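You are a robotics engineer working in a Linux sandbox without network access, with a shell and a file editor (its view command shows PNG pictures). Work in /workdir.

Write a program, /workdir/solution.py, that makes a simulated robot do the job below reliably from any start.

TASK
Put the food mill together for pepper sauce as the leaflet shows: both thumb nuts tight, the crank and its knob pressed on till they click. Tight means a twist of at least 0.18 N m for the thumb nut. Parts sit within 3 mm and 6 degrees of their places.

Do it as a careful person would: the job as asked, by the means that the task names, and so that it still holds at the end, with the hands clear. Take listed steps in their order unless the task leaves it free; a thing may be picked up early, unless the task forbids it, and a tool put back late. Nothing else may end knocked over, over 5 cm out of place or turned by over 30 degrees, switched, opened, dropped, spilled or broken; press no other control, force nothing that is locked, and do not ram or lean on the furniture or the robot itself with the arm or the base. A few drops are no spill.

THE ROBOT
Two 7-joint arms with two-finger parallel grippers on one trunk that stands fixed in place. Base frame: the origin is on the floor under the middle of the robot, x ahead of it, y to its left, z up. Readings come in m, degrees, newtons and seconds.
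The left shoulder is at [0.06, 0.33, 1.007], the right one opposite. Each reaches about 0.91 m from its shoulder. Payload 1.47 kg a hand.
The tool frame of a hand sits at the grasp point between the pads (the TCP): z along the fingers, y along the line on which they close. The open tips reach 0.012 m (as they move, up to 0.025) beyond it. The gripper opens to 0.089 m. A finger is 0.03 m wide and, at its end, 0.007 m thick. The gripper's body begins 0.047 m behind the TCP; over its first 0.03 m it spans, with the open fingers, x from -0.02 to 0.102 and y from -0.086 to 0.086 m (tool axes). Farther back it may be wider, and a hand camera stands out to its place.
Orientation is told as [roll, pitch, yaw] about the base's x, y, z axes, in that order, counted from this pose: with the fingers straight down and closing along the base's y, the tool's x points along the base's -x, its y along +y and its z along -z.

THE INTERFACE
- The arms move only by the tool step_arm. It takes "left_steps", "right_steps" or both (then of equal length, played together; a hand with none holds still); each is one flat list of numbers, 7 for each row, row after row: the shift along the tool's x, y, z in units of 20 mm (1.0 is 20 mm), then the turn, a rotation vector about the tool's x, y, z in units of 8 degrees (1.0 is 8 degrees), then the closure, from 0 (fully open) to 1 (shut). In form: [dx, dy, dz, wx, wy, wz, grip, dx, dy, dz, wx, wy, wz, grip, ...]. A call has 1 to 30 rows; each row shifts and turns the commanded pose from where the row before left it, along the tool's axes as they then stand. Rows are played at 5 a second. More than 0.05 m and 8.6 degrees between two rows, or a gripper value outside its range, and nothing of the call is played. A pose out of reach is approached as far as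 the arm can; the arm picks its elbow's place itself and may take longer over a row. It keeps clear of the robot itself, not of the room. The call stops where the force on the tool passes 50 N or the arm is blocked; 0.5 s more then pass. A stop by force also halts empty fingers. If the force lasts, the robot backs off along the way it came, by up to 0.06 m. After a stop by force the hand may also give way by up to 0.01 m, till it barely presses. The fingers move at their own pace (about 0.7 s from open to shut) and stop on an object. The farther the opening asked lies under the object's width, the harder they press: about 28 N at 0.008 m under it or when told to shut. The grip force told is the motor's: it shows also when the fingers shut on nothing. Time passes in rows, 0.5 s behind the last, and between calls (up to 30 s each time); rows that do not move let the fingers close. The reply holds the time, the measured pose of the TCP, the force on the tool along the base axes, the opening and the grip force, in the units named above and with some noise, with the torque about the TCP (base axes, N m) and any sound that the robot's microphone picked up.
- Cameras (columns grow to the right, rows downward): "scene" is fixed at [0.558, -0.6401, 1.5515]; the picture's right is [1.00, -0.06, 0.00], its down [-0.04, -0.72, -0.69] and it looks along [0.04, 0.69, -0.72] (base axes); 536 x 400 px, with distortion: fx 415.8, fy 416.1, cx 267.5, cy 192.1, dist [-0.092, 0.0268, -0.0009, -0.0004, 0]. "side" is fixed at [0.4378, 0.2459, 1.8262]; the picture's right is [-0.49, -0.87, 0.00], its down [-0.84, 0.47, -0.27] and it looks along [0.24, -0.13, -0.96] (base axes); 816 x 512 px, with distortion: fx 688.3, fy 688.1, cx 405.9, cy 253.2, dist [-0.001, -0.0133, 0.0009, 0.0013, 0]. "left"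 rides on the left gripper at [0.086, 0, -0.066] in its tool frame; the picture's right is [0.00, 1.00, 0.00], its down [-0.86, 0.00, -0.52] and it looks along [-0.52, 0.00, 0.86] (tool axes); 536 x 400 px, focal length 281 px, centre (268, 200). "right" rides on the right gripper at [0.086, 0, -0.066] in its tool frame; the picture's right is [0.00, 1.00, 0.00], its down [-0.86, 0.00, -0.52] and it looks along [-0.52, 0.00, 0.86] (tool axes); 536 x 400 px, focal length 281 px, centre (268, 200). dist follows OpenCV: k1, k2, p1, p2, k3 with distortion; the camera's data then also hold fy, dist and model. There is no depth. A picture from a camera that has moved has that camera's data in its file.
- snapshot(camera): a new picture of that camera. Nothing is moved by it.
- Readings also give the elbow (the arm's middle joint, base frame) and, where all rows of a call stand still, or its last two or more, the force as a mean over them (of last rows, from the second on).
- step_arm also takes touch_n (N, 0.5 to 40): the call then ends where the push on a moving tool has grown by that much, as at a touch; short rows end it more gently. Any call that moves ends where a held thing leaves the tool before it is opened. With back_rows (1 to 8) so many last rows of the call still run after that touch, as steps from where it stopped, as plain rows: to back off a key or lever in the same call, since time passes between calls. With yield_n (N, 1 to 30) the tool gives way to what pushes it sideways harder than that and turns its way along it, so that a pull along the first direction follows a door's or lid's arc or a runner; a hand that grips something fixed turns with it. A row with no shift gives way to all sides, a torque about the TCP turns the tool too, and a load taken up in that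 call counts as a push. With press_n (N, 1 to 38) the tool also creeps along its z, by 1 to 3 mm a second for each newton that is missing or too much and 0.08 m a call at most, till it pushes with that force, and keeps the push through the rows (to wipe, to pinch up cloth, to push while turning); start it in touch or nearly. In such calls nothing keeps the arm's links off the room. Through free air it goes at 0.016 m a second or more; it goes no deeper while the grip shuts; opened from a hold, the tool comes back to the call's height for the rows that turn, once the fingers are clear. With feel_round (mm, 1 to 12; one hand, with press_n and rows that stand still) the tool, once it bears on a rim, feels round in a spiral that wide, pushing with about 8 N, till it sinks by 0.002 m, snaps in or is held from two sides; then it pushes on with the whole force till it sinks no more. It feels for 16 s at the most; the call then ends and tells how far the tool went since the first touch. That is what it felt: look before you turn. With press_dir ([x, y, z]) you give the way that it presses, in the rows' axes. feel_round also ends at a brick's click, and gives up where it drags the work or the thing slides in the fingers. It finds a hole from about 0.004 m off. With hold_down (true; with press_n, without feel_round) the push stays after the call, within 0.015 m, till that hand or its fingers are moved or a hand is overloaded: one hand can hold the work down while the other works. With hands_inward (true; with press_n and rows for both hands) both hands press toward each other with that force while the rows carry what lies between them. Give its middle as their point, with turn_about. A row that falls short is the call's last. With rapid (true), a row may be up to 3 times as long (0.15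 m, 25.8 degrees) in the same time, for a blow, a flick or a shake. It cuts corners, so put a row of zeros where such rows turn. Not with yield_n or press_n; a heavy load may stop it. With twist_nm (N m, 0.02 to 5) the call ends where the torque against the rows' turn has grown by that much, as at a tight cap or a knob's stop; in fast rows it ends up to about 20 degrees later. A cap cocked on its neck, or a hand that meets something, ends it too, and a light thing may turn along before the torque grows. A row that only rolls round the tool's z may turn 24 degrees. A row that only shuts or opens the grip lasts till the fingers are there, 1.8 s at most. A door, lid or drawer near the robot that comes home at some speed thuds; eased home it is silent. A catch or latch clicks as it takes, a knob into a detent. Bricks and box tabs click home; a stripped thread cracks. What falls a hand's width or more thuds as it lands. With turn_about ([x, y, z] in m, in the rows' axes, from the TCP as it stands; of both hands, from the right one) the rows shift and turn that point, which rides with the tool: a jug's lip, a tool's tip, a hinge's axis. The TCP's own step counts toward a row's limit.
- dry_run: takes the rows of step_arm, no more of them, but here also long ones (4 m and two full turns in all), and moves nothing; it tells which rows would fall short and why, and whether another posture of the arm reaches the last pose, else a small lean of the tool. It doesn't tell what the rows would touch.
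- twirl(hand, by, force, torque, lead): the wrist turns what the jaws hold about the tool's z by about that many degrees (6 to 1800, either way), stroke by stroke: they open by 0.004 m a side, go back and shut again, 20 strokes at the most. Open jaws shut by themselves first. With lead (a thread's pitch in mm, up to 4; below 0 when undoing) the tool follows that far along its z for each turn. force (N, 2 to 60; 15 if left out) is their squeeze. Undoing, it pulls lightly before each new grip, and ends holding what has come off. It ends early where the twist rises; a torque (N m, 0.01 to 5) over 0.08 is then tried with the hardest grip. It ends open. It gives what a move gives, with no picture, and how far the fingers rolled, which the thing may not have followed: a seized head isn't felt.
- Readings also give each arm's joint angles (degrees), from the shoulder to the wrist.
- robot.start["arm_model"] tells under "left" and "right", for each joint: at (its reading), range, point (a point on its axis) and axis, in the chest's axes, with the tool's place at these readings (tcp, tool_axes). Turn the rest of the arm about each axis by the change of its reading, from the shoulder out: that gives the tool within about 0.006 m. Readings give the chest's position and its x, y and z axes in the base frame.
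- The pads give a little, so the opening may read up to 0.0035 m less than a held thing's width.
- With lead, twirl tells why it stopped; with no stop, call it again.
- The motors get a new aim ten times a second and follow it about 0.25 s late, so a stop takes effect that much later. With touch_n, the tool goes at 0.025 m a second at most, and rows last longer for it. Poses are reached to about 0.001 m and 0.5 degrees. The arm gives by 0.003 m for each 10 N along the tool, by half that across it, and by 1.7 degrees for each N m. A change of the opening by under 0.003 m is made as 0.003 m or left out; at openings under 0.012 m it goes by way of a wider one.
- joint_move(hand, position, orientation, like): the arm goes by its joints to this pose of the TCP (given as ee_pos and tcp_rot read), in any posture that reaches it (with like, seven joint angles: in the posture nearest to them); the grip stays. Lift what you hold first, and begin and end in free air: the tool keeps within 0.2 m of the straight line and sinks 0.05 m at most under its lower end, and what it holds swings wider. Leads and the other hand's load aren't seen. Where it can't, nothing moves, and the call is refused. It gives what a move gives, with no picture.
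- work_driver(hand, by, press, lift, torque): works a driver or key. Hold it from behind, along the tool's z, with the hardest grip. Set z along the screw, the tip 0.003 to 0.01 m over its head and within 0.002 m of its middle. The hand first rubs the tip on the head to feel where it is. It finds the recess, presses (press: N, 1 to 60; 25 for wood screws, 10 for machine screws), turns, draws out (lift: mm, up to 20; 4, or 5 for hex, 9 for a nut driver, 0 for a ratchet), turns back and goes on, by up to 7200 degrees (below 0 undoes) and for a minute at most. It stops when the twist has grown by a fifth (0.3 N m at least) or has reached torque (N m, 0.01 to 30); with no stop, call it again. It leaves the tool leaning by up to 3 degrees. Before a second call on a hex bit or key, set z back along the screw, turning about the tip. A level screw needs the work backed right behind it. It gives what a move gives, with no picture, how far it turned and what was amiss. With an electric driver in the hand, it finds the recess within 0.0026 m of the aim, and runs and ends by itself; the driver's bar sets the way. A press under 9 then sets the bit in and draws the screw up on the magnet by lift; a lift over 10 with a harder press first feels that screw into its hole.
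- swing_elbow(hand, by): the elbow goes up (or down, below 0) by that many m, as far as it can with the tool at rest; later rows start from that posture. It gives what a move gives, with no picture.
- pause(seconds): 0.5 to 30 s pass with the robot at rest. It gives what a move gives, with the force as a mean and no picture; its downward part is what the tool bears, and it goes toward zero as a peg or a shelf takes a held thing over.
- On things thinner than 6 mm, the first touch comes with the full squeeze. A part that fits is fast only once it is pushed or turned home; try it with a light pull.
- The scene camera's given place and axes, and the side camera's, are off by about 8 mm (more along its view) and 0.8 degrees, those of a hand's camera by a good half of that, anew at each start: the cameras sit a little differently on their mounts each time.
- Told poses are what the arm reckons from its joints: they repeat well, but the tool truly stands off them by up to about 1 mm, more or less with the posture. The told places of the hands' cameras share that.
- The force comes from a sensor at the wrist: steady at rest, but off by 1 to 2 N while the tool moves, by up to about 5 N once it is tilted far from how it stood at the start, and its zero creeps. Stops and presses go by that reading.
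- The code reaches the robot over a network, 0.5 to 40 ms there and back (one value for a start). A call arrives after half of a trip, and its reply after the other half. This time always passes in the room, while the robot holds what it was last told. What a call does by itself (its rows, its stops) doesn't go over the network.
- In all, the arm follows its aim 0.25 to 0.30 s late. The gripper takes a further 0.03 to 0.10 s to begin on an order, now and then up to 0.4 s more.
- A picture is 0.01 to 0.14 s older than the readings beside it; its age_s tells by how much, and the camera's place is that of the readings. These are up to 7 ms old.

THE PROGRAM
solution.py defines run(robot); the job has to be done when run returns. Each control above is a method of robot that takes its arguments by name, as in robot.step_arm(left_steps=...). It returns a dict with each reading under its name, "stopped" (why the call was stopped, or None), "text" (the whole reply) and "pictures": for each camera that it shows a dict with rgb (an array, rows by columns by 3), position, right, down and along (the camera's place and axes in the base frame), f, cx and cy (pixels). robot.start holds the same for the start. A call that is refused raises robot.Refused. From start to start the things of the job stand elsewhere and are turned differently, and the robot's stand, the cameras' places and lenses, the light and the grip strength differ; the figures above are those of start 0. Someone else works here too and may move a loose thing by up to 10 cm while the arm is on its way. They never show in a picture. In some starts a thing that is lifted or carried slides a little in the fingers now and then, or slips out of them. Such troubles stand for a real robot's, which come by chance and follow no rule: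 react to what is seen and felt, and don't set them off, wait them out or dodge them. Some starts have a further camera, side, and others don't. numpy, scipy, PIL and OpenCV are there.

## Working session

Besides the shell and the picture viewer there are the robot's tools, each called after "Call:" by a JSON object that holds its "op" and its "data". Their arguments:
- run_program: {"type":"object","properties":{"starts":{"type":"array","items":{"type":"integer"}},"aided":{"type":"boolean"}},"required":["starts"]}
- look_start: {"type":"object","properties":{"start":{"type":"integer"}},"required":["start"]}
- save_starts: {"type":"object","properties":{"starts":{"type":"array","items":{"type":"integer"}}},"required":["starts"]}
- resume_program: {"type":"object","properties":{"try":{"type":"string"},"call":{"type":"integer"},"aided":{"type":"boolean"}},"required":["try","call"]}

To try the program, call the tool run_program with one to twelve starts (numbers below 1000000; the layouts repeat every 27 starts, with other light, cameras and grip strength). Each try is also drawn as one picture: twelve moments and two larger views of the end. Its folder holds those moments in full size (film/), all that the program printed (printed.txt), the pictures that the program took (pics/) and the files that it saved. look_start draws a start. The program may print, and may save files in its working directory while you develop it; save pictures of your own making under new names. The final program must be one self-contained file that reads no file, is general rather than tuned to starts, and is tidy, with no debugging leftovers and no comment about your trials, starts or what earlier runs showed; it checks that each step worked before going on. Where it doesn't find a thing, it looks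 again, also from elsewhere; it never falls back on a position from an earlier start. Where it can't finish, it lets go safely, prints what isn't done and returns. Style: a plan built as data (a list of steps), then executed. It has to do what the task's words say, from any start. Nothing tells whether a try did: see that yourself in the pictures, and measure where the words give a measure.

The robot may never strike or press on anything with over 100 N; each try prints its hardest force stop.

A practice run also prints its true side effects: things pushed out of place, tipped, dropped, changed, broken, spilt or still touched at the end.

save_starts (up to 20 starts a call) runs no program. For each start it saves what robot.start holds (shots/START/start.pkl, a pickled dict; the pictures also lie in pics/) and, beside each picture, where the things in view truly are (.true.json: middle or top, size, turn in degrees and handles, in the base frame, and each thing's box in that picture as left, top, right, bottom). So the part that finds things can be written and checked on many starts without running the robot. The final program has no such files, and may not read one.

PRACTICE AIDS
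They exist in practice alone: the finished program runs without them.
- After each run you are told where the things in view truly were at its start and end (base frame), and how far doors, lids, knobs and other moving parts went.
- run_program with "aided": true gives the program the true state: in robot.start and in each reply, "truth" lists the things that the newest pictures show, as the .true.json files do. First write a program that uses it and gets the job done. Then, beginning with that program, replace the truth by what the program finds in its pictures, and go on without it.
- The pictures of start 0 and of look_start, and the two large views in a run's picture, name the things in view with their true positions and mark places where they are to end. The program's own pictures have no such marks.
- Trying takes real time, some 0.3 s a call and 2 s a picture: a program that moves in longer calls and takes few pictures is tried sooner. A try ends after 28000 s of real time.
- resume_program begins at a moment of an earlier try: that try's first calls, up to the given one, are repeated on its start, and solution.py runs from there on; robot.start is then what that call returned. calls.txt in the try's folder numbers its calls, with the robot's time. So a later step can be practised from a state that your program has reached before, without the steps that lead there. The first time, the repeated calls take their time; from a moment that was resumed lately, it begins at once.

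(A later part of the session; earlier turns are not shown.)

Call:
{"op": "run_program", "data": {"starts": [28,29,30,31,32,33,34,35,36,37,38,39], "aided": true}}

```text
start 28: the program ran to its end; ended at 19 s after 15 calls; force stops 0; side effects: none; picture: runs/007_start28/film.png
truly, at the start (base frame, m): food mill bowl middle [0.737, 0.095, 0.815], turned -89.0 degrees; sieve disc middle [0.587, 0.281, 0.751], turned 172.0 degrees; mill paddle middle [0.775, 0.315, 0.799], turned -115.0 degrees; spacer sleeve middle [0.673, 0.405, 0.751], turned -147.0 degrees; cross bar middle [0.665, -0.081, 0.748], turned -2.0 degrees; thumb nut middle [0.686, -0.211, 0.748], turned -180.0 degrees; thumb nut middle [0.624, -0.204, 0.748], turned -158.0 degrees; mill crank middle [0.742, -0.217, 0.751], turned -69.0 degrees; crank knob middle [0.651, -0.13, 0.759], turned -178.0 degrees
truly, at the end (base frame, m): food mill bowl middle [0.737, 0.095, 0.815], turned -89.0 degrees; sieve disc middle [0.587, 0.281, 0.751], turned 172.0 degrees; mill paddle middle [0.775, 0.315, 0.799], turned -115.0 degrees; spacer sleeve middle [0.673, 0.405, 0.751], turned -147.0 degrees; cross bar middle [0.665, -0.081, 0.748], turned -2.0 degrees; thumb nut middle [0.686, -0.211, 0.748], turned -180.0 degrees; thumb nut middle [0.624, -0.204, 0.748], turned -158.0 degrees; mill crank middle [0.742, -0.217, 0.751], turned -69.0 degrees; crank knob middle [0.651, -0.13, 0.759], turned -178.0 degrees; gift box left inner wall middle [0.649, -0.479, 0.741], turned to -0.0 degrees (shut 90.0, open 0.0); gift box left wall top middle [0.649, -0.51, 0.741], turned to -0.0 degrees (shut 90.0, open 0.0); gift box left front ear middle [0.57, -0.551, 0.741], turned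 to -0.0 degrees (shut 90.0, open 0.0); gift box left outer wall middle [0.649, -0.541, 0.741], turned to -0.0 degrees (shut 90.0, open 0.0); gift box left back ear middle [0.727, -0.551, 0.741], turned to 0.0 degrees (shut 90.0, open 0.0); gift box front wall middle [0.569, -0.661, 0.741], turned to 0.0 degrees (shut 90.0, open 0.0); gift box middle [0.649, -0.661, 0.741], turned -90.0 degrees
truly, parts that move: gift box left inner wall turns from 90 (shut) to 0 (open) degrees: -0 at the start, -0 to -0 on the way, -0 at the end; gift box left wall top turns from 90 (shut) to 0 (open) degrees: -0 at the start, -0 to -0 on the way, -0 at the end; gift box left front ear turns from 90 (shut) to 0 (open) degrees: -0 at the start, -0 to -0 on the way, -0 at the end; gift box left outer wall turns from 90 (shut) to 0 (open) degrees: -0 at the start, -0 to -0 on the way, -0 at the end; gift box left back ear turns from 90 (shut) to 0 (open) degrees: 0 at the start, 0 to 0 on the way, 0 at the end; gift box front wall turns from 90 (shut) to 0 (open) degrees: 0 at the start, 0 to 0 on the way, 0 at the end
[4.1, -9.1, -4.0, 125.6, -0.9, 38.4, 0.5]
[7.8, -5.6, 7.8, 121.6, -8.7, 40.1, 21.0]

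start 29: the program ran to its end; ended at 19 s after 15 calls; force stops 0; side effects: none; picture: runs/007_start29/film.png
truly, at the start (base frame, m): food mill bowl middle [0.709, 0.099, 0.815], turned -91.0 degrees; sieve disc middle [0.598, 0.289, 0.751], turned 169.0 degrees; mill paddle middle [0.772, 0.312, 0.799], turned -66.0 degrees; spacer sleeve middle [0.696, 0.413, 0.751], turned -170.0 degrees; cross bar middle [0.667, -0.058, 0.748], turned 2.0 degrees; thumb nut middle [0.547, -0.125, 0.748], turned 158.0 degrees; thumb nut middle [0.633, -0.171, 0.748], turned -164.0 degrees; mill crank middle [0.728, -0.225, 0.751], turned -124.0 degrees; crank knob middle [0.711, -0.131, 0.759], turned 159.0 degrees; jar lid middle [0.598, 0.659, 0.757], turned -180.0 degrees
truly, at the end (base frame, m): food mill bowl middle [0.709, 0.099, 0.815], turned -91.0 degrees; sieve disc middle [0.598, 0.289, 0.751], turned 169.0 degrees; mill paddle middle [0.772, 0.312, 0.799], turned -66.0 degrees; spacer sleeve middle [0.696, 0.413, 0.751], turned -170.0 degrees; cross bar middle [0.667, -0.058, 0.748], turned 2.0 degrees; thumb nut middle [0.547, -0.125, 0.748], turned 158.0 degrees; thumb nut middle [0.633, -0.171, 0.748], turned -164.0 degrees; mill crank middle [0.728, -0.225, 0.751], turned -124.0 degrees; crank knob middle [0.711, -0.131, 0.759], turned 159.0 degrees; gift box left inner wall middle [0.649, -0.479, 0.741], turned to -0.0 degrees (shut 90.0, open 0.0); gift box left wall top middle [0.649, -0.51, 0.741], turned to -0.0 degrees (shut 90.0, open 0.0); gift box left front ear middle [0.571, -0.55, 0.741], turned to -0.0 degrees (shut 90.0, open 0.0); gift box left outer wall middle [0.649, -0.541, 0.741], turned to -0.0 degrees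 (shut 90.0, open 0.0); gift box left back ear middle [0.727, -0.55, 0.741], turned to 0.0 degrees (shut 90.0, open 0.0); gift box front wall middle [0.569, -0.661, 0.741], turned to 0.0 degrees (shut 90.0, open 0.0); gift box middle [0.649, -0.661, 0.741], turned -90.0 degrees
truly, parts that move: gift box left inner wall turns from 90 (shut) to 0 (open) degrees: -0 at the start, -0 to -0 on the way, -0 at the end; gift box left wall top turns from 90 (shut) to 0 (open) degrees: -0 at the start, -0 to -0 on the way, -0 at the end; gift box left front ear turns from 90 (shut) to 0 (open) degrees: -0 at the start, -0 to -0 on the way, -0 at the end; gift box left outer wall turns from 90 (shut) to 0 (open) degrees: -0 at the start, -0 to -0 on the way, -0 at the end; gift box left back ear turns from 90 (shut) to 0 (open) degrees: 0 at the start, 0 to 0 on the way, 0 at the end; gift box front wall turns from 90 (shut) to 0 (open) degrees: 0 at the start, 0 to 0 on the way, 0 at the end
[-3.5, -9.0, 3.5, 125.4, 0.6, 38.6, -0.4]
[9.6, -5.4, 6.3, 121.3, -9.5, 40.3, 22.0]

start 30: the program ran to its end; ended at 19 s after 15 calls; force stops 0; side effects: none; picture: runs/007_start30/film.png
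truly, at the start (base frame, m): food mill bowl middle [0.742, 0.098, 0.815], turned -88.0 degrees; sieve disc middle [0.57, 0.299, 0.751], turned -178.0 degrees; mill paddle middle [0.763, 0.324, 0.799], turned -61.0 degrees; spacer sleeve middle [0.666, 0.33, 0.751], turned 173.0 degrees; cross bar middle [0.64, -0.064, 0.748], turned 6.0 degrees; thumb nut middle [0.558, -0.146, 0.748], turned -162.0 degrees; thumb nut middle [0.662, -0.221, 0.748], turned 178.0 degrees; mill crank middle [0.61, -0.176, 0.751], turned -90.0 degrees; crank knob middle [0.707, -0.168, 0.759], turned -171.0 degrees
truly, at the end (base frame, m): food mill bowl middle [0.742, 0.098, 0.815], turned -88.0 degrees; sieve disc middle [0.57, 0.299, 0.751], turned -178.0 degrees; mill paddle middle [0.763, 0.324, 0.799], turned -61.0 degrees; spacer sleeve middle [0.666, 0.33, 0.751], turned 173.0 degrees; cross bar middle [0.64, -0.064, 0.748], turned 6.0 degrees; thumb nut middle [0.558, -0.146, 0.748], turned -162.0 degrees; thumb nut middle [0.662, -0.221, 0.748], turned 178.0 degrees; mill crank middle [0.61, -0.176, 0.751], turned -90.0 degrees; crank knob middle [0.707, -0.168, 0.759], turned -171.0 degrees; gift box left inner wall middle [0.649, -0.479, 0.741], turned to -0.0 degrees (shut 90.0, open 0.0); gift box left wall top middle [0.649, -0.51, 0.741], turned to -0.0 degrees (shut 90.0, open 0.0); gift box left front ear middle [0.57, -0.551, 0.741], turned to -0.0 degrees (shut 90.0, open 0.0); gift box left outer wall middle [0.649, -0.541, 0.741], turned to -0.0 degrees (shut 90.0, open 0.0); gift box left back ear middle [0.727, -0.551, 0.741], turned to 0.0 degrees (shut 90.0, open 0.0); gift box front wall middle [0.569, -0.661, 0.741], turned to 0.0 degrees (shut 90.0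, open 0.0); gift box middle [0.649, -0.661, 0.741], turned -90.0 degrees
truly, parts that move: gift box left inner wall turns from 90 (shut) to 0 (open) degrees: -0 at the start, -0 to -0 on the way, -0 at the end; gift box left wall top turns from 90 (shut) to 0 (open) degrees: -0 at the start, -0 to -0 on the way, -0 at the end; gift box left front ear turns from 90 (shut) to 0 (open) degrees: -0 at the start, -0 to -0 on the way, -0 at the end; gift box left outer wall turns from 90 (shut) to 0 (open) degrees: -0 at the start, -0 to -0 on the way, -0 at the end; gift box left back ear turns from 90 (shut) to 0 (open) degrees: 0 at the start, 0 to 0 on the way, 0 at the end; gift box front wall turns from 90 (shut) to 0 (open) degrees: 0 at the start, 0 to 0 on the way, 0 at the end
[1.2, -9.1, -1.3, 125.5, 0.1, 38.5, -0.2]
[8.0, -5.7, 7.7, 121.7, -9.0, 40.0, 21.4]

start 31: the program ran to its end; ended at 19 s after 15 calls; force stops 0; side effects: none; picture: runs/007_start31/film.png
truly, at the start (base frame, m): food mill bowl middle [0.705, 0.099, 0.815], turned -95.0 degrees; sieve disc middle [0.575, 0.291, 0.751], turned -178.0 degrees; mill paddle middle [0.812, 0.302, 0.799], turned -99.0 degrees; spacer sleeve middle [0.66, 0.332, 0.751], turned -163.0 degrees; cross bar middle [0.688, -0.076, 0.748], turned 7.0 degrees; thumb nut middle [0.54, -0.079, 0.748], turned -157.0 degrees; thumb nut middle [0.586, -0.151, 0.748], turned 147.0 degrees; mill crank middle [0.767, -0.21, 0.751], turned -88.0 degrees; crank knob middle [0.665, -0.15, 0.759], turned -160.0 degrees
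truly, at the end (base frame, m): food mill bowl middle [0.705, 0.099, 0.815], turned -95.0 degrees; sieve disc middle [0.575, 0.291, 0.751], turned -178.0 degrees; mill paddle middle [0.812, 0.302, 0.799], turned -99.0 degrees; spacer sleeve middle [0.66, 0.332, 0.751], turned -163.0 degrees; cross bar middle [0.688, -0.076, 0.748], turned 7.0 degrees; thumb nut middle [0.54, -0.079, 0.748], turned -157.0 degrees; thumb nut middle [0.586, -0.151, 0.748], turned 147.0 degrees; mill crank middle [0.767, -0.21, 0.751], turned -88.0 degrees; crank knob middle [0.665, -0.15, 0.759], turned -160.0 degrees; gift box left inner wall middle [0.649, -0.479, 0.741], turned to -0.0 degrees (shut 90.0, open 0.0); gift box left wall top middle [0.649, -0.51, 0.741], turned to -0.0 degrees (shut 90.0, open 0.0); gift box left front ear middle [0.57, -0.551, 0.741], turned to -0.0 degrees (shut 90.0, open 0.0); gift box left outer wall middle [0.649, -0.541, 0.741], turned to -0.0 degrees (shut 90.0, open 0.0); gift box left back ear middle [0.727, -0.551, 0.741], turned to 0.0 degrees (shut 90.0, open 0.0); leaflet middle [1.034, 0.188, 0.873], turned -80.0 degrees; gift box front wall middle [0.569, -0.661, 0.741], turned to 0.0 degrees (shut 90.0, open 0.0)
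truly, parts that move: gift box left inner wall turns from 90 (shut) to 0 (open) degrees: -0 at the start, -0 to -0 on the way, -0 at the end; gift box left wall top turns from 90 (shut) to 0 (open) degrees: -0 at the start, -0 to -0 on the way, -0 at the end; gift box left front ear turns from 90 (shut) to 0 (open) degrees: -0 at the start, -0 to -0 on the way, -0 at the end; gift box left outer wall turns from 90 (shut) to 0 (open) degrees: -0 at the start, -0 to -0 on the way, -0 at the end; gift box left back ear turns from 90 (shut) to 0 (open) degrees: 0 at the start, 0 to 0 on the way, 0 at the end; gift box front wall turns from 90 (shut) to 0 (open) degrees: 0 at the start, 0 to 0 on the way, 0 at the end
[3.7, -8.9, -3.6, 125.2, -0.8, 39.0, 0.6]
[7.9, -5.5, 7.9, 121.3, -9.2, 40.4, 21.8]

start 32: the program ran to its end; ended at 19 s after 15 calls; force stops 0; side effects: none; picture: runs/007_start32/film.png
truly, at the start (base frame, m): food mill bowl middle [0.721, 0.091, 0.815], turned -86.0 degrees; sieve disc middle [0.612, 0.294, 0.751], turned -177.0 degrees; mill paddle middle [0.746, 0.32, 0.799], turned -106.0 degrees; spacer sleeve middle [0.686, 0.409, 0.751], turned 146.0 degrees; cross bar middle [0.689, -0.063, 0.748], turned -3.0 degrees; thumb nut middle [0.558, -0.143, 0.748], turned -151.0 degrees; thumb nut middle [0.578, -0.238, 0.748], turned 168.0 degrees; mill crank middle [0.652, -0.206, 0.751], turned -81.0 degrees; crank knob middle [0.823, -0.173, 0.759], turned -177.0 degrees
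truly, at the end (base frame, m): food mill bowl middle [0.721, 0.091, 0.815], turned -86.0 degrees; sieve disc middle [0.612, 0.294, 0.751], turned -177.0 degrees; mill paddle middle [0.746, 0.32, 0.799], turned -106.0 degrees; spacer sleeve middle [0.686, 0.409, 0.751], turned 146.0 degrees; cross bar middle [0.689, -0.063, 0.748], turned -3.0 degrees; thumb nut middle [0.558, -0.143, 0.748], turned -151.0 degrees; thumb nut middle [0.578, -0.238, 0.748], turned 168.0 degrees; mill crank middle [0.652, -0.206, 0.751], turned -81.0 degrees; crank knob middle [0.823, -0.173, 0.759], turned -177.0 degrees; gift box left inner wall middle [0.649, -0.479, 0.741], turned to -0.0 degrees (shut 90.0, open 0.0); gift box left wall top middle [0.649, -0.51, 0.741], turned to -0.0 degrees (shut 90.0, open 0.0); gift box left front ear middle [0.57, -0.551, 0.741], turned to -0.0 degrees (shut 90.0, open 0.0); gift box left outer wall middle [0.649, -0.541, 0.741], turned to -0.0 degrees (shut 90.0, open 0.0); gift box left back ear middle [0.727, -0.551, 0.741], turned to 0.0 degrees (shut 90.0, open 0.0); gift box front wall middle [0.569, -0.661, 0.741], turned to 0.0 degrees (shut 90.0, open 0.0); leaflet middle [1.019, 0.275, 0.873], turned -100.0 degrees
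truly, parts that move: gift box left inner wall turns from 90 (shut) to 0 (open) degrees: -0 at the start, -0 to -0 on the way, -0 at the end; gift box left wall top turns from 90 (shut) to 0 (open) degrees: -0 at the start, -0 to -0 on the way, -0 at the end; gift box left front ear turns from 90 (shut) to 0 (open) degrees: -0 at the start, -0 to -0 on the way, -0 at the end; gift box left outer wall turns from 90 (shut) to 0 (open) degrees: -0 at the start, -0 to -0 on the way, -0 at the end; gift box left back ear turns from 90 (shut) to 0 (open) degrees: 0 at the start, 0 to 0 on the way, 0 at the end; gift box front wall turns from 90 (shut) to 0 (open) degrees: 0 at the start, 0 to 0 on the way, 0 at the end
[3.5, -9.1, -3.4, 125.6, -0.6, 38.4, 0.4]
[11.4, -5.6, 4.2, 121.5, -9.2, 40.2, 21.4]

start 33: the program ran to its end; ended at 19 s after 15 calls; force stops 0; side effects: none; picture: runs/007_start33/film.png
truly, at the start (base frame, m): food mill bowl middle [0.695, 0.097, 0.815], turned -97.0 degrees; sieve disc middle [0.595, 0.294, 0.751], turned 180.0 degrees; mill paddle middle [0.814, 0.318, 0.799], turned -114.0 degrees; spacer sleeve middle [0.574, 0.382, 0.751], turned 164.0 degrees; cross bar middle [0.673, -0.068, 0.748], turned 6.0 degrees; thumb nut middle [0.624, -0.184, 0.748], turned -158.0 degrees; thumb nut middle [0.578, -0.246, 0.748], turned 152.0 degrees; mill crank middle [0.75, -0.219, 0.751], turned -125.0 degrees; crank knob middle [0.718, -0.129, 0.759], turned 164.0 degrees
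truly, at the end (base frame, m): food mill bowl middle [0.695, 0.097, 0.815], turned -97.0 degrees; sieve disc middle [0.595, 0.294, 0.751], turned 180.0 degrees; mill paddle middle [0.814, 0.318, 0.799], turned -114.0 degrees; spacer sleeve middle [0.574, 0.382, 0.751], turned 164.0 degrees; cross bar middle [0.673, -0.068, 0.748], turned 6.0 degrees; thumb nut middle [0.624, -0.184, 0.748], turned -158.0 degrees; thumb nut middle [0.578, -0.246, 0.748], turned 152.0 degrees; mill crank middle [0.75, -0.219, 0.751], turned -125.0 degrees; crank knob middle [0.718, -0.129, 0.759], turned 164.0 degrees; gift box left inner wall middle [0.649, -0.479, 0.741], turned to -0.0 degrees (shut 90.0, open 0.0); gift box left wall top middle [0.649, -0.51, 0.741], turned to -0.0 degrees (shut 90.0, open 0.0); gift box left front ear middle [0.57, -0.551, 0.741], turned to -0.0 degrees (shut 90.0, open 0.0); gift box left outer wall middle [0.649, -0.541, 0.741], turned to -0.0 degrees (shut 90.0, open 0.0); gift box left back ear middle [0.727, -0.551, 0.741], turned to 0.0 degrees (shut 90.0, open 0.0); leaflet middle [1.007, 0.241, 0.873], turned -92.0 degrees; gift box front wall middle [0.569, -0.661, 0.741], turned to 0.0 degrees (shut 90.0, open 0.0)
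truly, parts that move: gift box left inner wall turns from 90 (shut) to 0 (open) degrees: -0 at the start, -0 to -0 on the way, -0 at the end; gift box left wall top turns from 90 (shut) to 0 (open) degrees: -0 at the start, -0 to -0 on the way, -0 at the end; gift box left front ear turns from 90 (shut) to 0 (open) degrees: -0 at the start, -0 to -0 on the way, -0 at the end; gift box left outer wall turns from 90 (shut) to 0 (open) degrees: -0 at the start, -0 to -0 on the way, -0 at the end; gift box left back ear turns from 90 (shut) to 0 (open) degrees: 0 at the start, 0 to 0 on the way, 0 at the end; gift box front wall turns from 90 (shut) to 0 (open) degrees: 0 at the start, 0 to 0 on the way, 0 at the end
[3.1, -9.2, -3.0, 125.7, -0.5, 38.4, 0.4]
[7.8, -5.5, 7.9, 121.5, -9.3, 40.2, 21.8]

start 34: the program ran to its end; ended at 20 s after 15 calls; force stops 0; side effects: none; picture: runs/007_start34/film.png
truly, at the start (base frame, m): food mill bowl middle [0.766, 0.11, 0.815], turned -88.0 degrees; sieve disc middle [0.572, 0.298, 0.751], turned 172.0 degrees; mill paddle middle [0.754, 0.318, 0.799], turned -117.0 degrees; spacer sleeve middle [0.638, 0.411, 0.751], turned 154.0 degrees; cross bar middle [0.676, -0.077, 0.748], turned 6.0 degrees; thumb nut middle [0.562, -0.007, 0.748], turned 170.0 degrees; thumb nut middle [0.678, -0.242, 0.748], turned -174.0 degrees; mill crank middle [0.641, -0.162, 0.751], turned -112.0 degrees; crank knob middle [0.746, -0.141, 0.759], turned -165.0 degrees
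truly, at the end (base frame, m): food mill bowl middle [0.766, 0.11, 0.815], turned -88.0 degrees; sieve disc middle [0.572, 0.298, 0.751], turned 172.0 degrees; mill paddle middle [0.754, 0.318, 0.799], turned -117.0 degrees; spacer sleeve middle [0.638, 0.411, 0.751], turned 154.0 degrees; cross bar middle [0.676, -0.077, 0.748], turned 6.0 degrees; thumb nut middle [0.562, -0.007, 0.748], turned 170.0 degrees; thumb nut middle [0.678, -0.242, 0.748], turned -174.0 degrees; mill crank middle [0.641, -0.162, 0.751], turned -112.0 degrees; crank knob middle [0.746, -0.141, 0.759], turned -165.0 degrees; gift box left inner wall middle [0.649, -0.479, 0.741], turned to -0.0 degrees (shut 90.0, open 0.0); gift box left wall top middle [0.649, -0.51, 0.741], turned to -0.0 degrees (shut 90.0, open 0.0); gift box left front ear middle [0.57, -0.551, 0.741], turned to -0.0 degrees (shut 90.0, open 0.0); gift box left outer wall middle [0.649, -0.541, 0.741], turned to -0.0 degrees (shut 90.0, open 0.0); gift box left back ear middle [0.727, -0.551, 0.741], turned to 0.0 degrees (shut 90.0, open 0.0); gift box front wall middle [0.569, -0.661, 0.741], turned to 0.0 degrees (shut 90.0, open 0.0); gift box middle [0.649, -0.661, 0.741], turned -90.0 degrees
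truly, parts that move: gift box left inner wall turns from 90 (shut) to 0 (open) degrees: -0 at the start, -0 to -0 on the way, -0 at the end; gift box left wall top turns from 90 (shut) to 0 (open) degrees: -0 at the start, -0 to -0 on the way, -0 at the end; gift box left front ear turns from 90 (shut) to 0 (open) degrees: -0 at the start, -0 to -0 on the way, -0 at the end; gift box left outer wall turns from 90 (shut) to 0 (open) degrees: -0 at the start, -0 to -0 on the way, -0 at the end; gift box left back ear turns from 90 (shut) to 0 (open) degrees: 0 at the start, 0 to 0 on the way, 0 at the end; gift box front wall turns from 90 (shut) to 0 (open) degrees: 0 at the start, 0 to 0 on the way, 0 at the end
[3.3, -9.2, -3.2, 125.7, -0.7, 38.3, 0.6]
[9.0, -5.6, 6.7, 121.5, -9.3, 40.3, 21.6]

start 35: the program ran to its end; ended at 19 s after 15 calls; force stops 0; side effects: none; picture: runs/007_start35/film.png
truly, at the start (base frame, m): food mill bowl middle [0.691, 0.084, 0.815], turned -87.0 degrees; sieve disc middle [0.587, 0.283, 0.751], turned 178.0 degrees; mill paddle middle [0.77, 0.317, 0.799], turned -92.0 degrees; spacer sleeve middle [0.68, 0.289, 0.751], turned -159.0 degrees; cross bar middle [0.711, -0.079, 0.748], turned 1.0 degrees; thumb nut middle [0.609, -0.126, 0.748], turned 176.0 degrees; thumb nut middle [0.578, -0.212, 0.748], turned 175.0 degrees; mill crank middle [0.648, -0.2, 0.751], turned -72.0 degrees; crank knob middle [0.722, -0.188, 0.759], turned -152.0 degrees
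truly, at the end (base frame, m): food mill bowl middle [0.691, 0.084, 0.815], turned -87.0 degrees; sieve disc middle [0.587, 0.283, 0.751], turned 178.0 degrees; mill paddle middle [0.77, 0.317, 0.799], turned -92.0 degrees; spacer sleeve middle [0.68, 0.289, 0.751], turned -159.0 degrees; cross bar middle [0.711, -0.079, 0.748], turned 1.0 degrees; thumb nut middle [0.609, -0.126, 0.748], turned 176.0 degrees; thumb nut middle [0.578, -0.212, 0.748], turned 175.0 degrees; mill crank middle [0.648, -0.2, 0.751], turned -72.0 degrees; crank knob middle [0.722, -0.188, 0.759], turned -152.0 degrees; gift box left inner wall middle [0.649, -0.479, 0.741], turned to -0.0 degrees (shut 90.0, open 0.0); gift box left wall top middle [0.649, -0.51, 0.741], turned to -0.0 degrees (shut 90.0, open 0.0); gift box left front ear middle [0.571, -0.55, 0.741], turned to -0.0 degrees (shut 90.0, open 0.0); gift box left outer wall middle [0.649, -0.541, 0.741], turned to -0.0 degrees (shut 90.0, open 0.0); gift box left back ear middle [0.727, -0.55, 0.741], turned to 0.0 degrees (shut 90.0, open 0.0); leaflet middle [0.991, 0.252, 0.873], turned -86.0 degrees; gift box front wall middle [0.569, -0.661, 0.741], turned to 0.0 degrees (shut 90.0, open 0.0)
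truly, parts that move: gift box left inner wall turns from 90 (shut) to 0 (open) degrees: -0 at the start, -0 to -0 on the way, -0 at the end; gift box left wall top turns from 90 (shut) to 0 (open) degrees: -0 at the start, -0 to -0 on the way, -0 at the end; gift box left outer wall turns from 90 (shut) to 0 (open) degrees: -0 at the start, -0 to -0 on the way, -0 at the end; gift box left back ear turns from 90 (shut) to 0 (open) degrees: 0 at the start, 0 to 0 on the way, 0 at the end; gift box left lid wing turns from 90 (shut) to 0 (open) degrees: 0 at the start, 0 to 0 on the way, 0 at the end; gift box left front ear turns from 90 (shut) to 0 (open) degrees: -0 at the start, -0 to -0 on the way, -0 at the end; gift box front wall turns from 90 (shut) to 0 (open) degrees: 0 at the start, 0 to 0 on the way, 0 at the end
[1.0, -9.1, -0.9, 125.6, -0.5, 38.5, 0.5]
[13.0, -5.5, 2.8, 121.4, -9.7, 40.4, 22.0]

start 36: the program ran to its end; ended at 19 s after 15 calls; force stops 0; side effects: none; picture: runs/007_start36/film.png
truly, at the start (base frame, m): food mill bowl middle [0.734, 0.104, 0.815], turned -92.0 degrees; sieve disc middle [0.595, 0.294, 0.751], turned 180.0 degrees; mill paddle middle [0.75, 0.308, 0.799], turned -62.0 degrees; spacer sleeve middle [0.641, 0.41, 0.751], turned 150.0 degrees; cross bar middle [0.72, -0.064, 0.748], turned -6.0 degrees; thumb nut middle [0.542, -0.005, 0.748], turned 175.0 degrees; thumb nut middle [0.533, -0.109, 0.748], turned 177.0 degrees; mill crank middle [0.665, -0.218, 0.751], turned -81.0 degrees; crank knob middle [0.734, -0.158, 0.759], turned -165.0 degrees
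truly, at the end (base frame, m): food mill bowl middle [0.734, 0.104, 0.815], turned -92.0 degrees; sieve disc middle [0.595, 0.294, 0.751], turned 180.0 degrees; mill paddle middle [0.75, 0.308, 0.799], turned -62.0 degrees; spacer sleeve middle [0.641, 0.41, 0.751], turned 150.0 degrees; cross bar middle [0.72, -0.064, 0.748], turned -6.0 degrees; thumb nut middle [0.542, -0.005, 0.748], turned 175.0 degrees; thumb nut middle [0.533, -0.109, 0.748], turned 177.0 degrees; mill crank middle [0.665, -0.218, 0.751], turned -81.0 degrees; crank knob middle [0.734, -0.158, 0.759], turned -165.0 degrees; gift box left inner wall middle [0.649, -0.479, 0.741], turned to -0.0 degrees (shut 90.0, open 0.0); gift box left wall top middle [0.649, -0.51, 0.741], turned to -0.0 degrees (shut 90.0, open 0.0); gift box left front ear middle [0.57, -0.551, 0.741], turned to -0.0 degrees (shut 90.0, open 0.0); gift box left outer wall middle [0.649, -0.541, 0.741], turned to -0.0 degrees (shut 90.0, open 0.0); gift box left back ear middle [0.727, -0.551, 0.741], turned to 0.0 degrees (shut 90.0, open 0.0); leaflet middle [1.028, 0.201, 0.873], turned -98.0 degrees; gift box front wall middle [0.569, -0.661, 0.741], turned to 0.0 degrees (shut 90.0, open 0.0)
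truly, parts that move: gift box left inner wall turns from 90 (shut) to 0 (open) degrees: -0 at the start, -0 to -0 on the way, -0 at the end; gift box left wall top turns from 90 (shut) to 0 (open) degrees: -0 at the start, -0 to -0 on the way, -0 at the end; gift box left front ear turns from 90 (shut) to 0 (open) degrees: -0 at the start, -0 to -0 on the way, -0 at the end; gift box left outer wall turns from 90 (shut) to 0 (open) degrees: -0 at the start, -0 to -0 on the way, -0 at the end; gift box left back ear turns from 90 (shut) to 0 (open) degrees: 0 at the start, 0 to 0 on the way, 0 at the end; gift box front wall turns from 90 (shut) to 0 (open) degrees: 0 at the start, 0 to 0 on the way, 0 at the end
[2.2, -8.9, -2.1, 125.4, -0.4, 38.7, 0.3]
[6.5, -5.5, 9.2, 121.3, -9.1, 40.5, 21.7]

start 37: the program ran to its end; ended at 19 s after 15 calls; force stops 0; side effects: none; picture: runs/007_start37/film.png
truly, at the start (base frame, m): food mill bowl middle [0.716, 0.09, 0.815], turned -86.0 degrees; sieve disc middle [0.616, 0.288, 0.751], turned 175.0 degrees; mill paddle middle [0.79, 0.314, 0.799], turned -68.0 degrees; spacer sleeve middle [0.694, 0.41, 0.751], turned 149.0 degrees; cross bar middle [0.652, -0.065, 0.748], turned 2.0 degrees; thumb nut middle [0.556, -0.142, 0.748], turned -159.0 degrees; thumb nut middle [0.559, -0.244, 0.748], turned -158.0 degrees; mill crank middle [0.631, -0.166, 0.751], turned -115.0 degrees; crank knob middle [0.718, -0.166, 0.759], turned -145.0 degrees
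truly, at the end (base frame, m): food mill bowl middle [0.716, 0.09, 0.815], turned -86.0 degrees; sieve disc middle [0.616, 0.288, 0.751], turned 175.0 degrees; mill paddle middle [0.79, 0.314, 0.799], turned -68.0 degrees; spacer sleeve middle [0.694, 0.41, 0.751], turned 149.0 degrees; cross bar middle [0.652, -0.065, 0.748], turned 2.0 degrees; thumb nut middle [0.556, -0.142, 0.748], turned -159.0 degrees; thumb nut middle [0.559, -0.244, 0.748], turned -158.0 degrees; mill crank middle [0.631, -0.166, 0.751], turned -115.0 degrees; crank knob middle [0.718, -0.166, 0.759], turned -145.0 degrees; gift box left inner wall middle [0.649, -0.479, 0.741], turned to -0.0 degrees (shut 90.0, open 0.0); gift box left wall top middle [0.649, -0.51, 0.741], turned to -0.0 degrees (shut 90.0, open 0.0); gift box left front ear middle [0.57, -0.551, 0.741], turned to -0.0 degrees (shut 90.0, open 0.0); gift box left outer wall middle [0.649, -0.541, 0.741], turned to -0.0 degrees (shut 90.0, open 0.0); gift box left back ear middle [0.727, -0.551, 0.741], turned to 0.0 degrees (shut 90.0, open 0.0); leaflet middle [1.01, 0.199, 0.873], turned -92.0 degrees; gift box front wall middle [0.569, -0.661, 0.741], turned to 0.0 degrees (shut 90.0, open 0.0)
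truly, parts that move: gift box left inner wall turns from 90 (shut) to 0 (open) degrees: -0 at the start, -0 to -0 on the way, -0 at the end; gift box left wall top turns from 90 (shut) to 0 (open) degrees: -0 at the start, -0 to -0 on the way, -0 at the end; gift box left front ear turns from 90 (shut) to 0 (open) degrees: -0 at the start, -0 to -0 on the way, -0 at the end; gift box left outer wall turns from 90 (shut) to 0 (open) degrees: -0 at the start, -0 to -0 on the way, -0 at the end; gift box left back ear turns from 90 (shut) to 0 (open) degrees: 0 at the start, 0 to 0 on the way, 0 at the end; gift box front wall turns from 90 (shut) to 0 (open) degrees: 0 at the start, 0 to 0 on the way, 0 at the end
[3.6, -9.0, -3.5, 125.5, -1.0, 38.7, 0.8]
[11.2, -5.5, 4.6, 121.4, -9.6, 40.3, 22.0]

start 38: the program ran to its end; ended at 18 s after 15 calls; force stops 0; side effects: none; picture: runs/007_start38/film.png
truly, at the start (base frame, m): food mill bowl middle [0.689, 0.095, 0.815], turned -89.0 degrees; sieve disc middle [0.574, 0.326, 0.751], turned 171.0 degrees; mill paddle middle [0.756, 0.324, 0.799], turned -71.0 degrees; spacer sleeve middle [0.668, 0.396, 0.751], turned -175.0 degrees; cross bar middle [0.706, -0.075, 0.748], turned 6.0 degrees; thumb nut middle [0.541, -0.145, 0.748], turned 171.0 degrees; thumb nut middle [0.687, -0.189, 0.748], turned -152.0 degrees; mill crank middle [0.615, -0.191, 0.751], turned -87.0 degrees; crank knob middle [0.755, -0.135, 0.759], turned 168.0 degrees; gift box front wall middle [0.569, -0.661, 0.741], turned to 0.0 degrees (shut 90.0, open 0.0); gift box right front ear middle [0.57, -0.772, 0.741], turned to -0.0 degrees (shut 90.0, open 0.0); gift box left front ear middle [0.57, -0.551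, 0.741], turned to -0.0 degrees (shut 90.0, open 0.0); gift box middle [0.649, -0.661, 0.741], turned -90.0 degrees; gift box right outer wall middle [0.649, -0.781, 0.741], turned to -0.0 degrees (shut 90.0, open 0.0); gift box left outer wall middle [0.649, -0.541, 0.741], turned to -0.0 degrees (shut 90.0, open 0.0); gift box right wall top middle [0.649, -0.813, 0.741], turned to -0.0 degrees (shut 90.0, open 0.0)
truly, at the end (base frame, m): food mill bowl middle [0.689, 0.095, 0.815], turned -89.0 degrees; sieve disc middle [0.574, 0.326, 0.751], turned 171.0 degrees; mill paddle middle [0.756, 0.324, 0.799], turned -71.0 degrees; spacer sleeve middle [0.668, 0.396, 0.751], turned -175.0 degrees; cross bar middle [0.706, -0.075, 0.748], turned 6.0 degrees; thumb nut middle [0.541, -0.145, 0.748], turned 171.0 degrees; thumb nut middle [0.687, -0.189, 0.748], turned -152.0 degrees; mill crank middle [0.615, -0.191, 0.751], turned -87.0 degrees; crank knob middle [0.755, -0.135, 0.759], turned 168.0 degrees; gift box left inner wall middle [0.649, -0.479, 0.741], turned to -0.0 degrees (shut 90.0, open 0.0); gift box left wall top middle [0.649, -0.51, 0.741], turned to -0.0 degrees (shut 90.0, open 0.0); gift box left front ear middle [0.57, -0.551, 0.741], turned to -0.0 degrees (shut 90.0, open 0.0); gift box left outer wall middle [0.649, -0.541, 0.741], turned to -0.0 degrees (shut 90.0, open 0.0); gift box left back ear middle [0.727, -0.551, 0.741], turned to 0.0 degrees (shut 90.0, open 0.0); leaflet middle [1.012, 0.247, 0.873], turned -82.0 degrees; gift box front wall middle [0.569, -0.661, 0.741], turned to 0.0 degrees (shut 90.0, open 0.0)
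truly, parts that move: gift box front wall turns from 90 (shut) to 0 (open) degrees: 0 at the start, 0 to 0 on the way, 0 at the end; gift box right front ear turns from 90 (shut) to 0 (open) degrees: -0 at the start, -0 to -0 on the way, -0 at the end; gift box left front ear turns from 90 (shut) to 0 (open) degrees: -0 at the start, -0 to -0 on the way, -0 at the end; gift box right outer wall turns from 90 (shut) to 0 (open) degrees: -0 at the start, -0 to -0 on the way, -0 at the end; gift box left outer wall turns from 90 (shut) to 0 (open) degrees: -0 at the start, -0 to -0 on the way, -0 at the end; gift box right wall top turns from 90 (shut) to 0 (open) degrees: -0 at the start, -0 to -0 on the way, -0 at the end; gift box left inner wall turns from 90 (shut) to 0 (open) degrees: -0 at the start, -0 to -0 on the way, -0 at the end; gift box left wall top turns from 90 (shut) to 0 (open) degrees: -0 at the start, -0 to -0 on the way, -0 at the end
[2.1, -9.1, -2.1, 125.6, -0.1, 38.4, 0.1]
[2.9, -5.7, 12.8, 121.4, -8.3, 40.3, 20.9]

start 39: the program ran to its end; ended at 19 s after 15 calls; force stops 0; side effects: none; picture: runs/007_start39/film.png
truly, at the start (base frame, m): food mill bowl middle [0.723, 0.091, 0.815], turned -93.0 degrees; sieve disc middle [0.64, 0.287, 0.751], turned -167.0 degrees; mill paddle middle [0.824, 0.288, 0.799], turned -100.0 degrees; spacer sleeve middle [0.535, 0.363, 0.751], turned 147.0 degrees; cross bar middle [0.698, -0.076, 0.748], turned -7.0 degrees; thumb nut middle [0.683, -0.203, 0.748], turned 152.0 degrees; thumb nut middle [0.576, -0.228, 0.748], turned 163.0 degrees; mill crank middle [0.764, -0.21, 0.751], turned -109.0 degrees; crank knob middle [0.676, -0.143, 0.759], turned -175.0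 degrees
truly, at the end (base frame, m): food mill bowl middle [0.723, 0.091, 0.815], turned -93.0 degrees; sieve disc middle [0.64, 0.287, 0.751], turned -167.0 degrees; mill paddle middle [0.824, 0.288, 0.799], turned -100.0 degrees; spacer sleeve middle [0.535, 0.363, 0.751], turned 147.0 degrees; cross bar middle [0.698, -0.076, 0.748], turned -7.0 degrees; thumb nut middle [0.683, -0.203, 0.748], turned 152.0 degrees; thumb nut middle [0.576, -0.228, 0.748], turned 163.0 degrees; mill crank middle [0.764, -0.21, 0.751], turned -109.0 degrees; crank knob middle [0.676, -0.143, 0.759], turned -175.0 degrees; gift box left inner wall middle [0.649, -0.479, 0.741], turned to -0.0 degrees (shut 90.0, open 0.0); gift box left wall top middle [0.649, -0.51, 0.741], turned to -0.0 degrees (shut 90.0, open 0.0); gift box left front ear middle [0.57, -0.551, 0.741], turned to -0.0 degrees (shut 90.0, open 0.0); gift box left outer wall middle [0.649, -0.541, 0.741], turned to -0.0 degrees (shut 90.0, open 0.0); gift box left back ear middle [0.727, -0.551, 0.741], turned to 0.0 degrees (shut 90.0, open 0.0); leaflet middle [1.036, 0.159, 0.873], turned -87.0 degrees; gift box front wall middle [0.569, -0.661, 0.741], turned to 0.0 degrees (shut 90.0, open 0.0)
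truly, parts that move: gift box left inner wall turns from 90 (shut) to 0 (open) degrees: -0 at the start, -0 to -0 on the way, -0 at the end; gift box left wall top turns from 90 (shut) to 0 (open) degrees: -0 at the start, -0 to -0 on the way, -0 at the end; gift box left front ear turns from 90 (shut) to 0 (open) degrees: -0 at the start, -0 to -0 on the way, -0 at the end; gift box left outer wall turns from 90 (shut) to 0 (open) degrees: -0 at the start, -0 to -0 on the way, -0 at the end; gift box left back ear turns from 90 (shut) to 0 (open) degrees: 0 at the start, 0 to 0 on the way, 0 at the end; gift box front wall turns from 90 (shut) to 0 (open) degrees: 0 at the start, 0 to 0 on the way, 0 at the end
[3.1, -9.1, -3.0, 125.4, -0.9, 38.9, 0.9]
[7.9, -5.5, 7.9, 121.4, -9.3, 40.2, 21.9]
```

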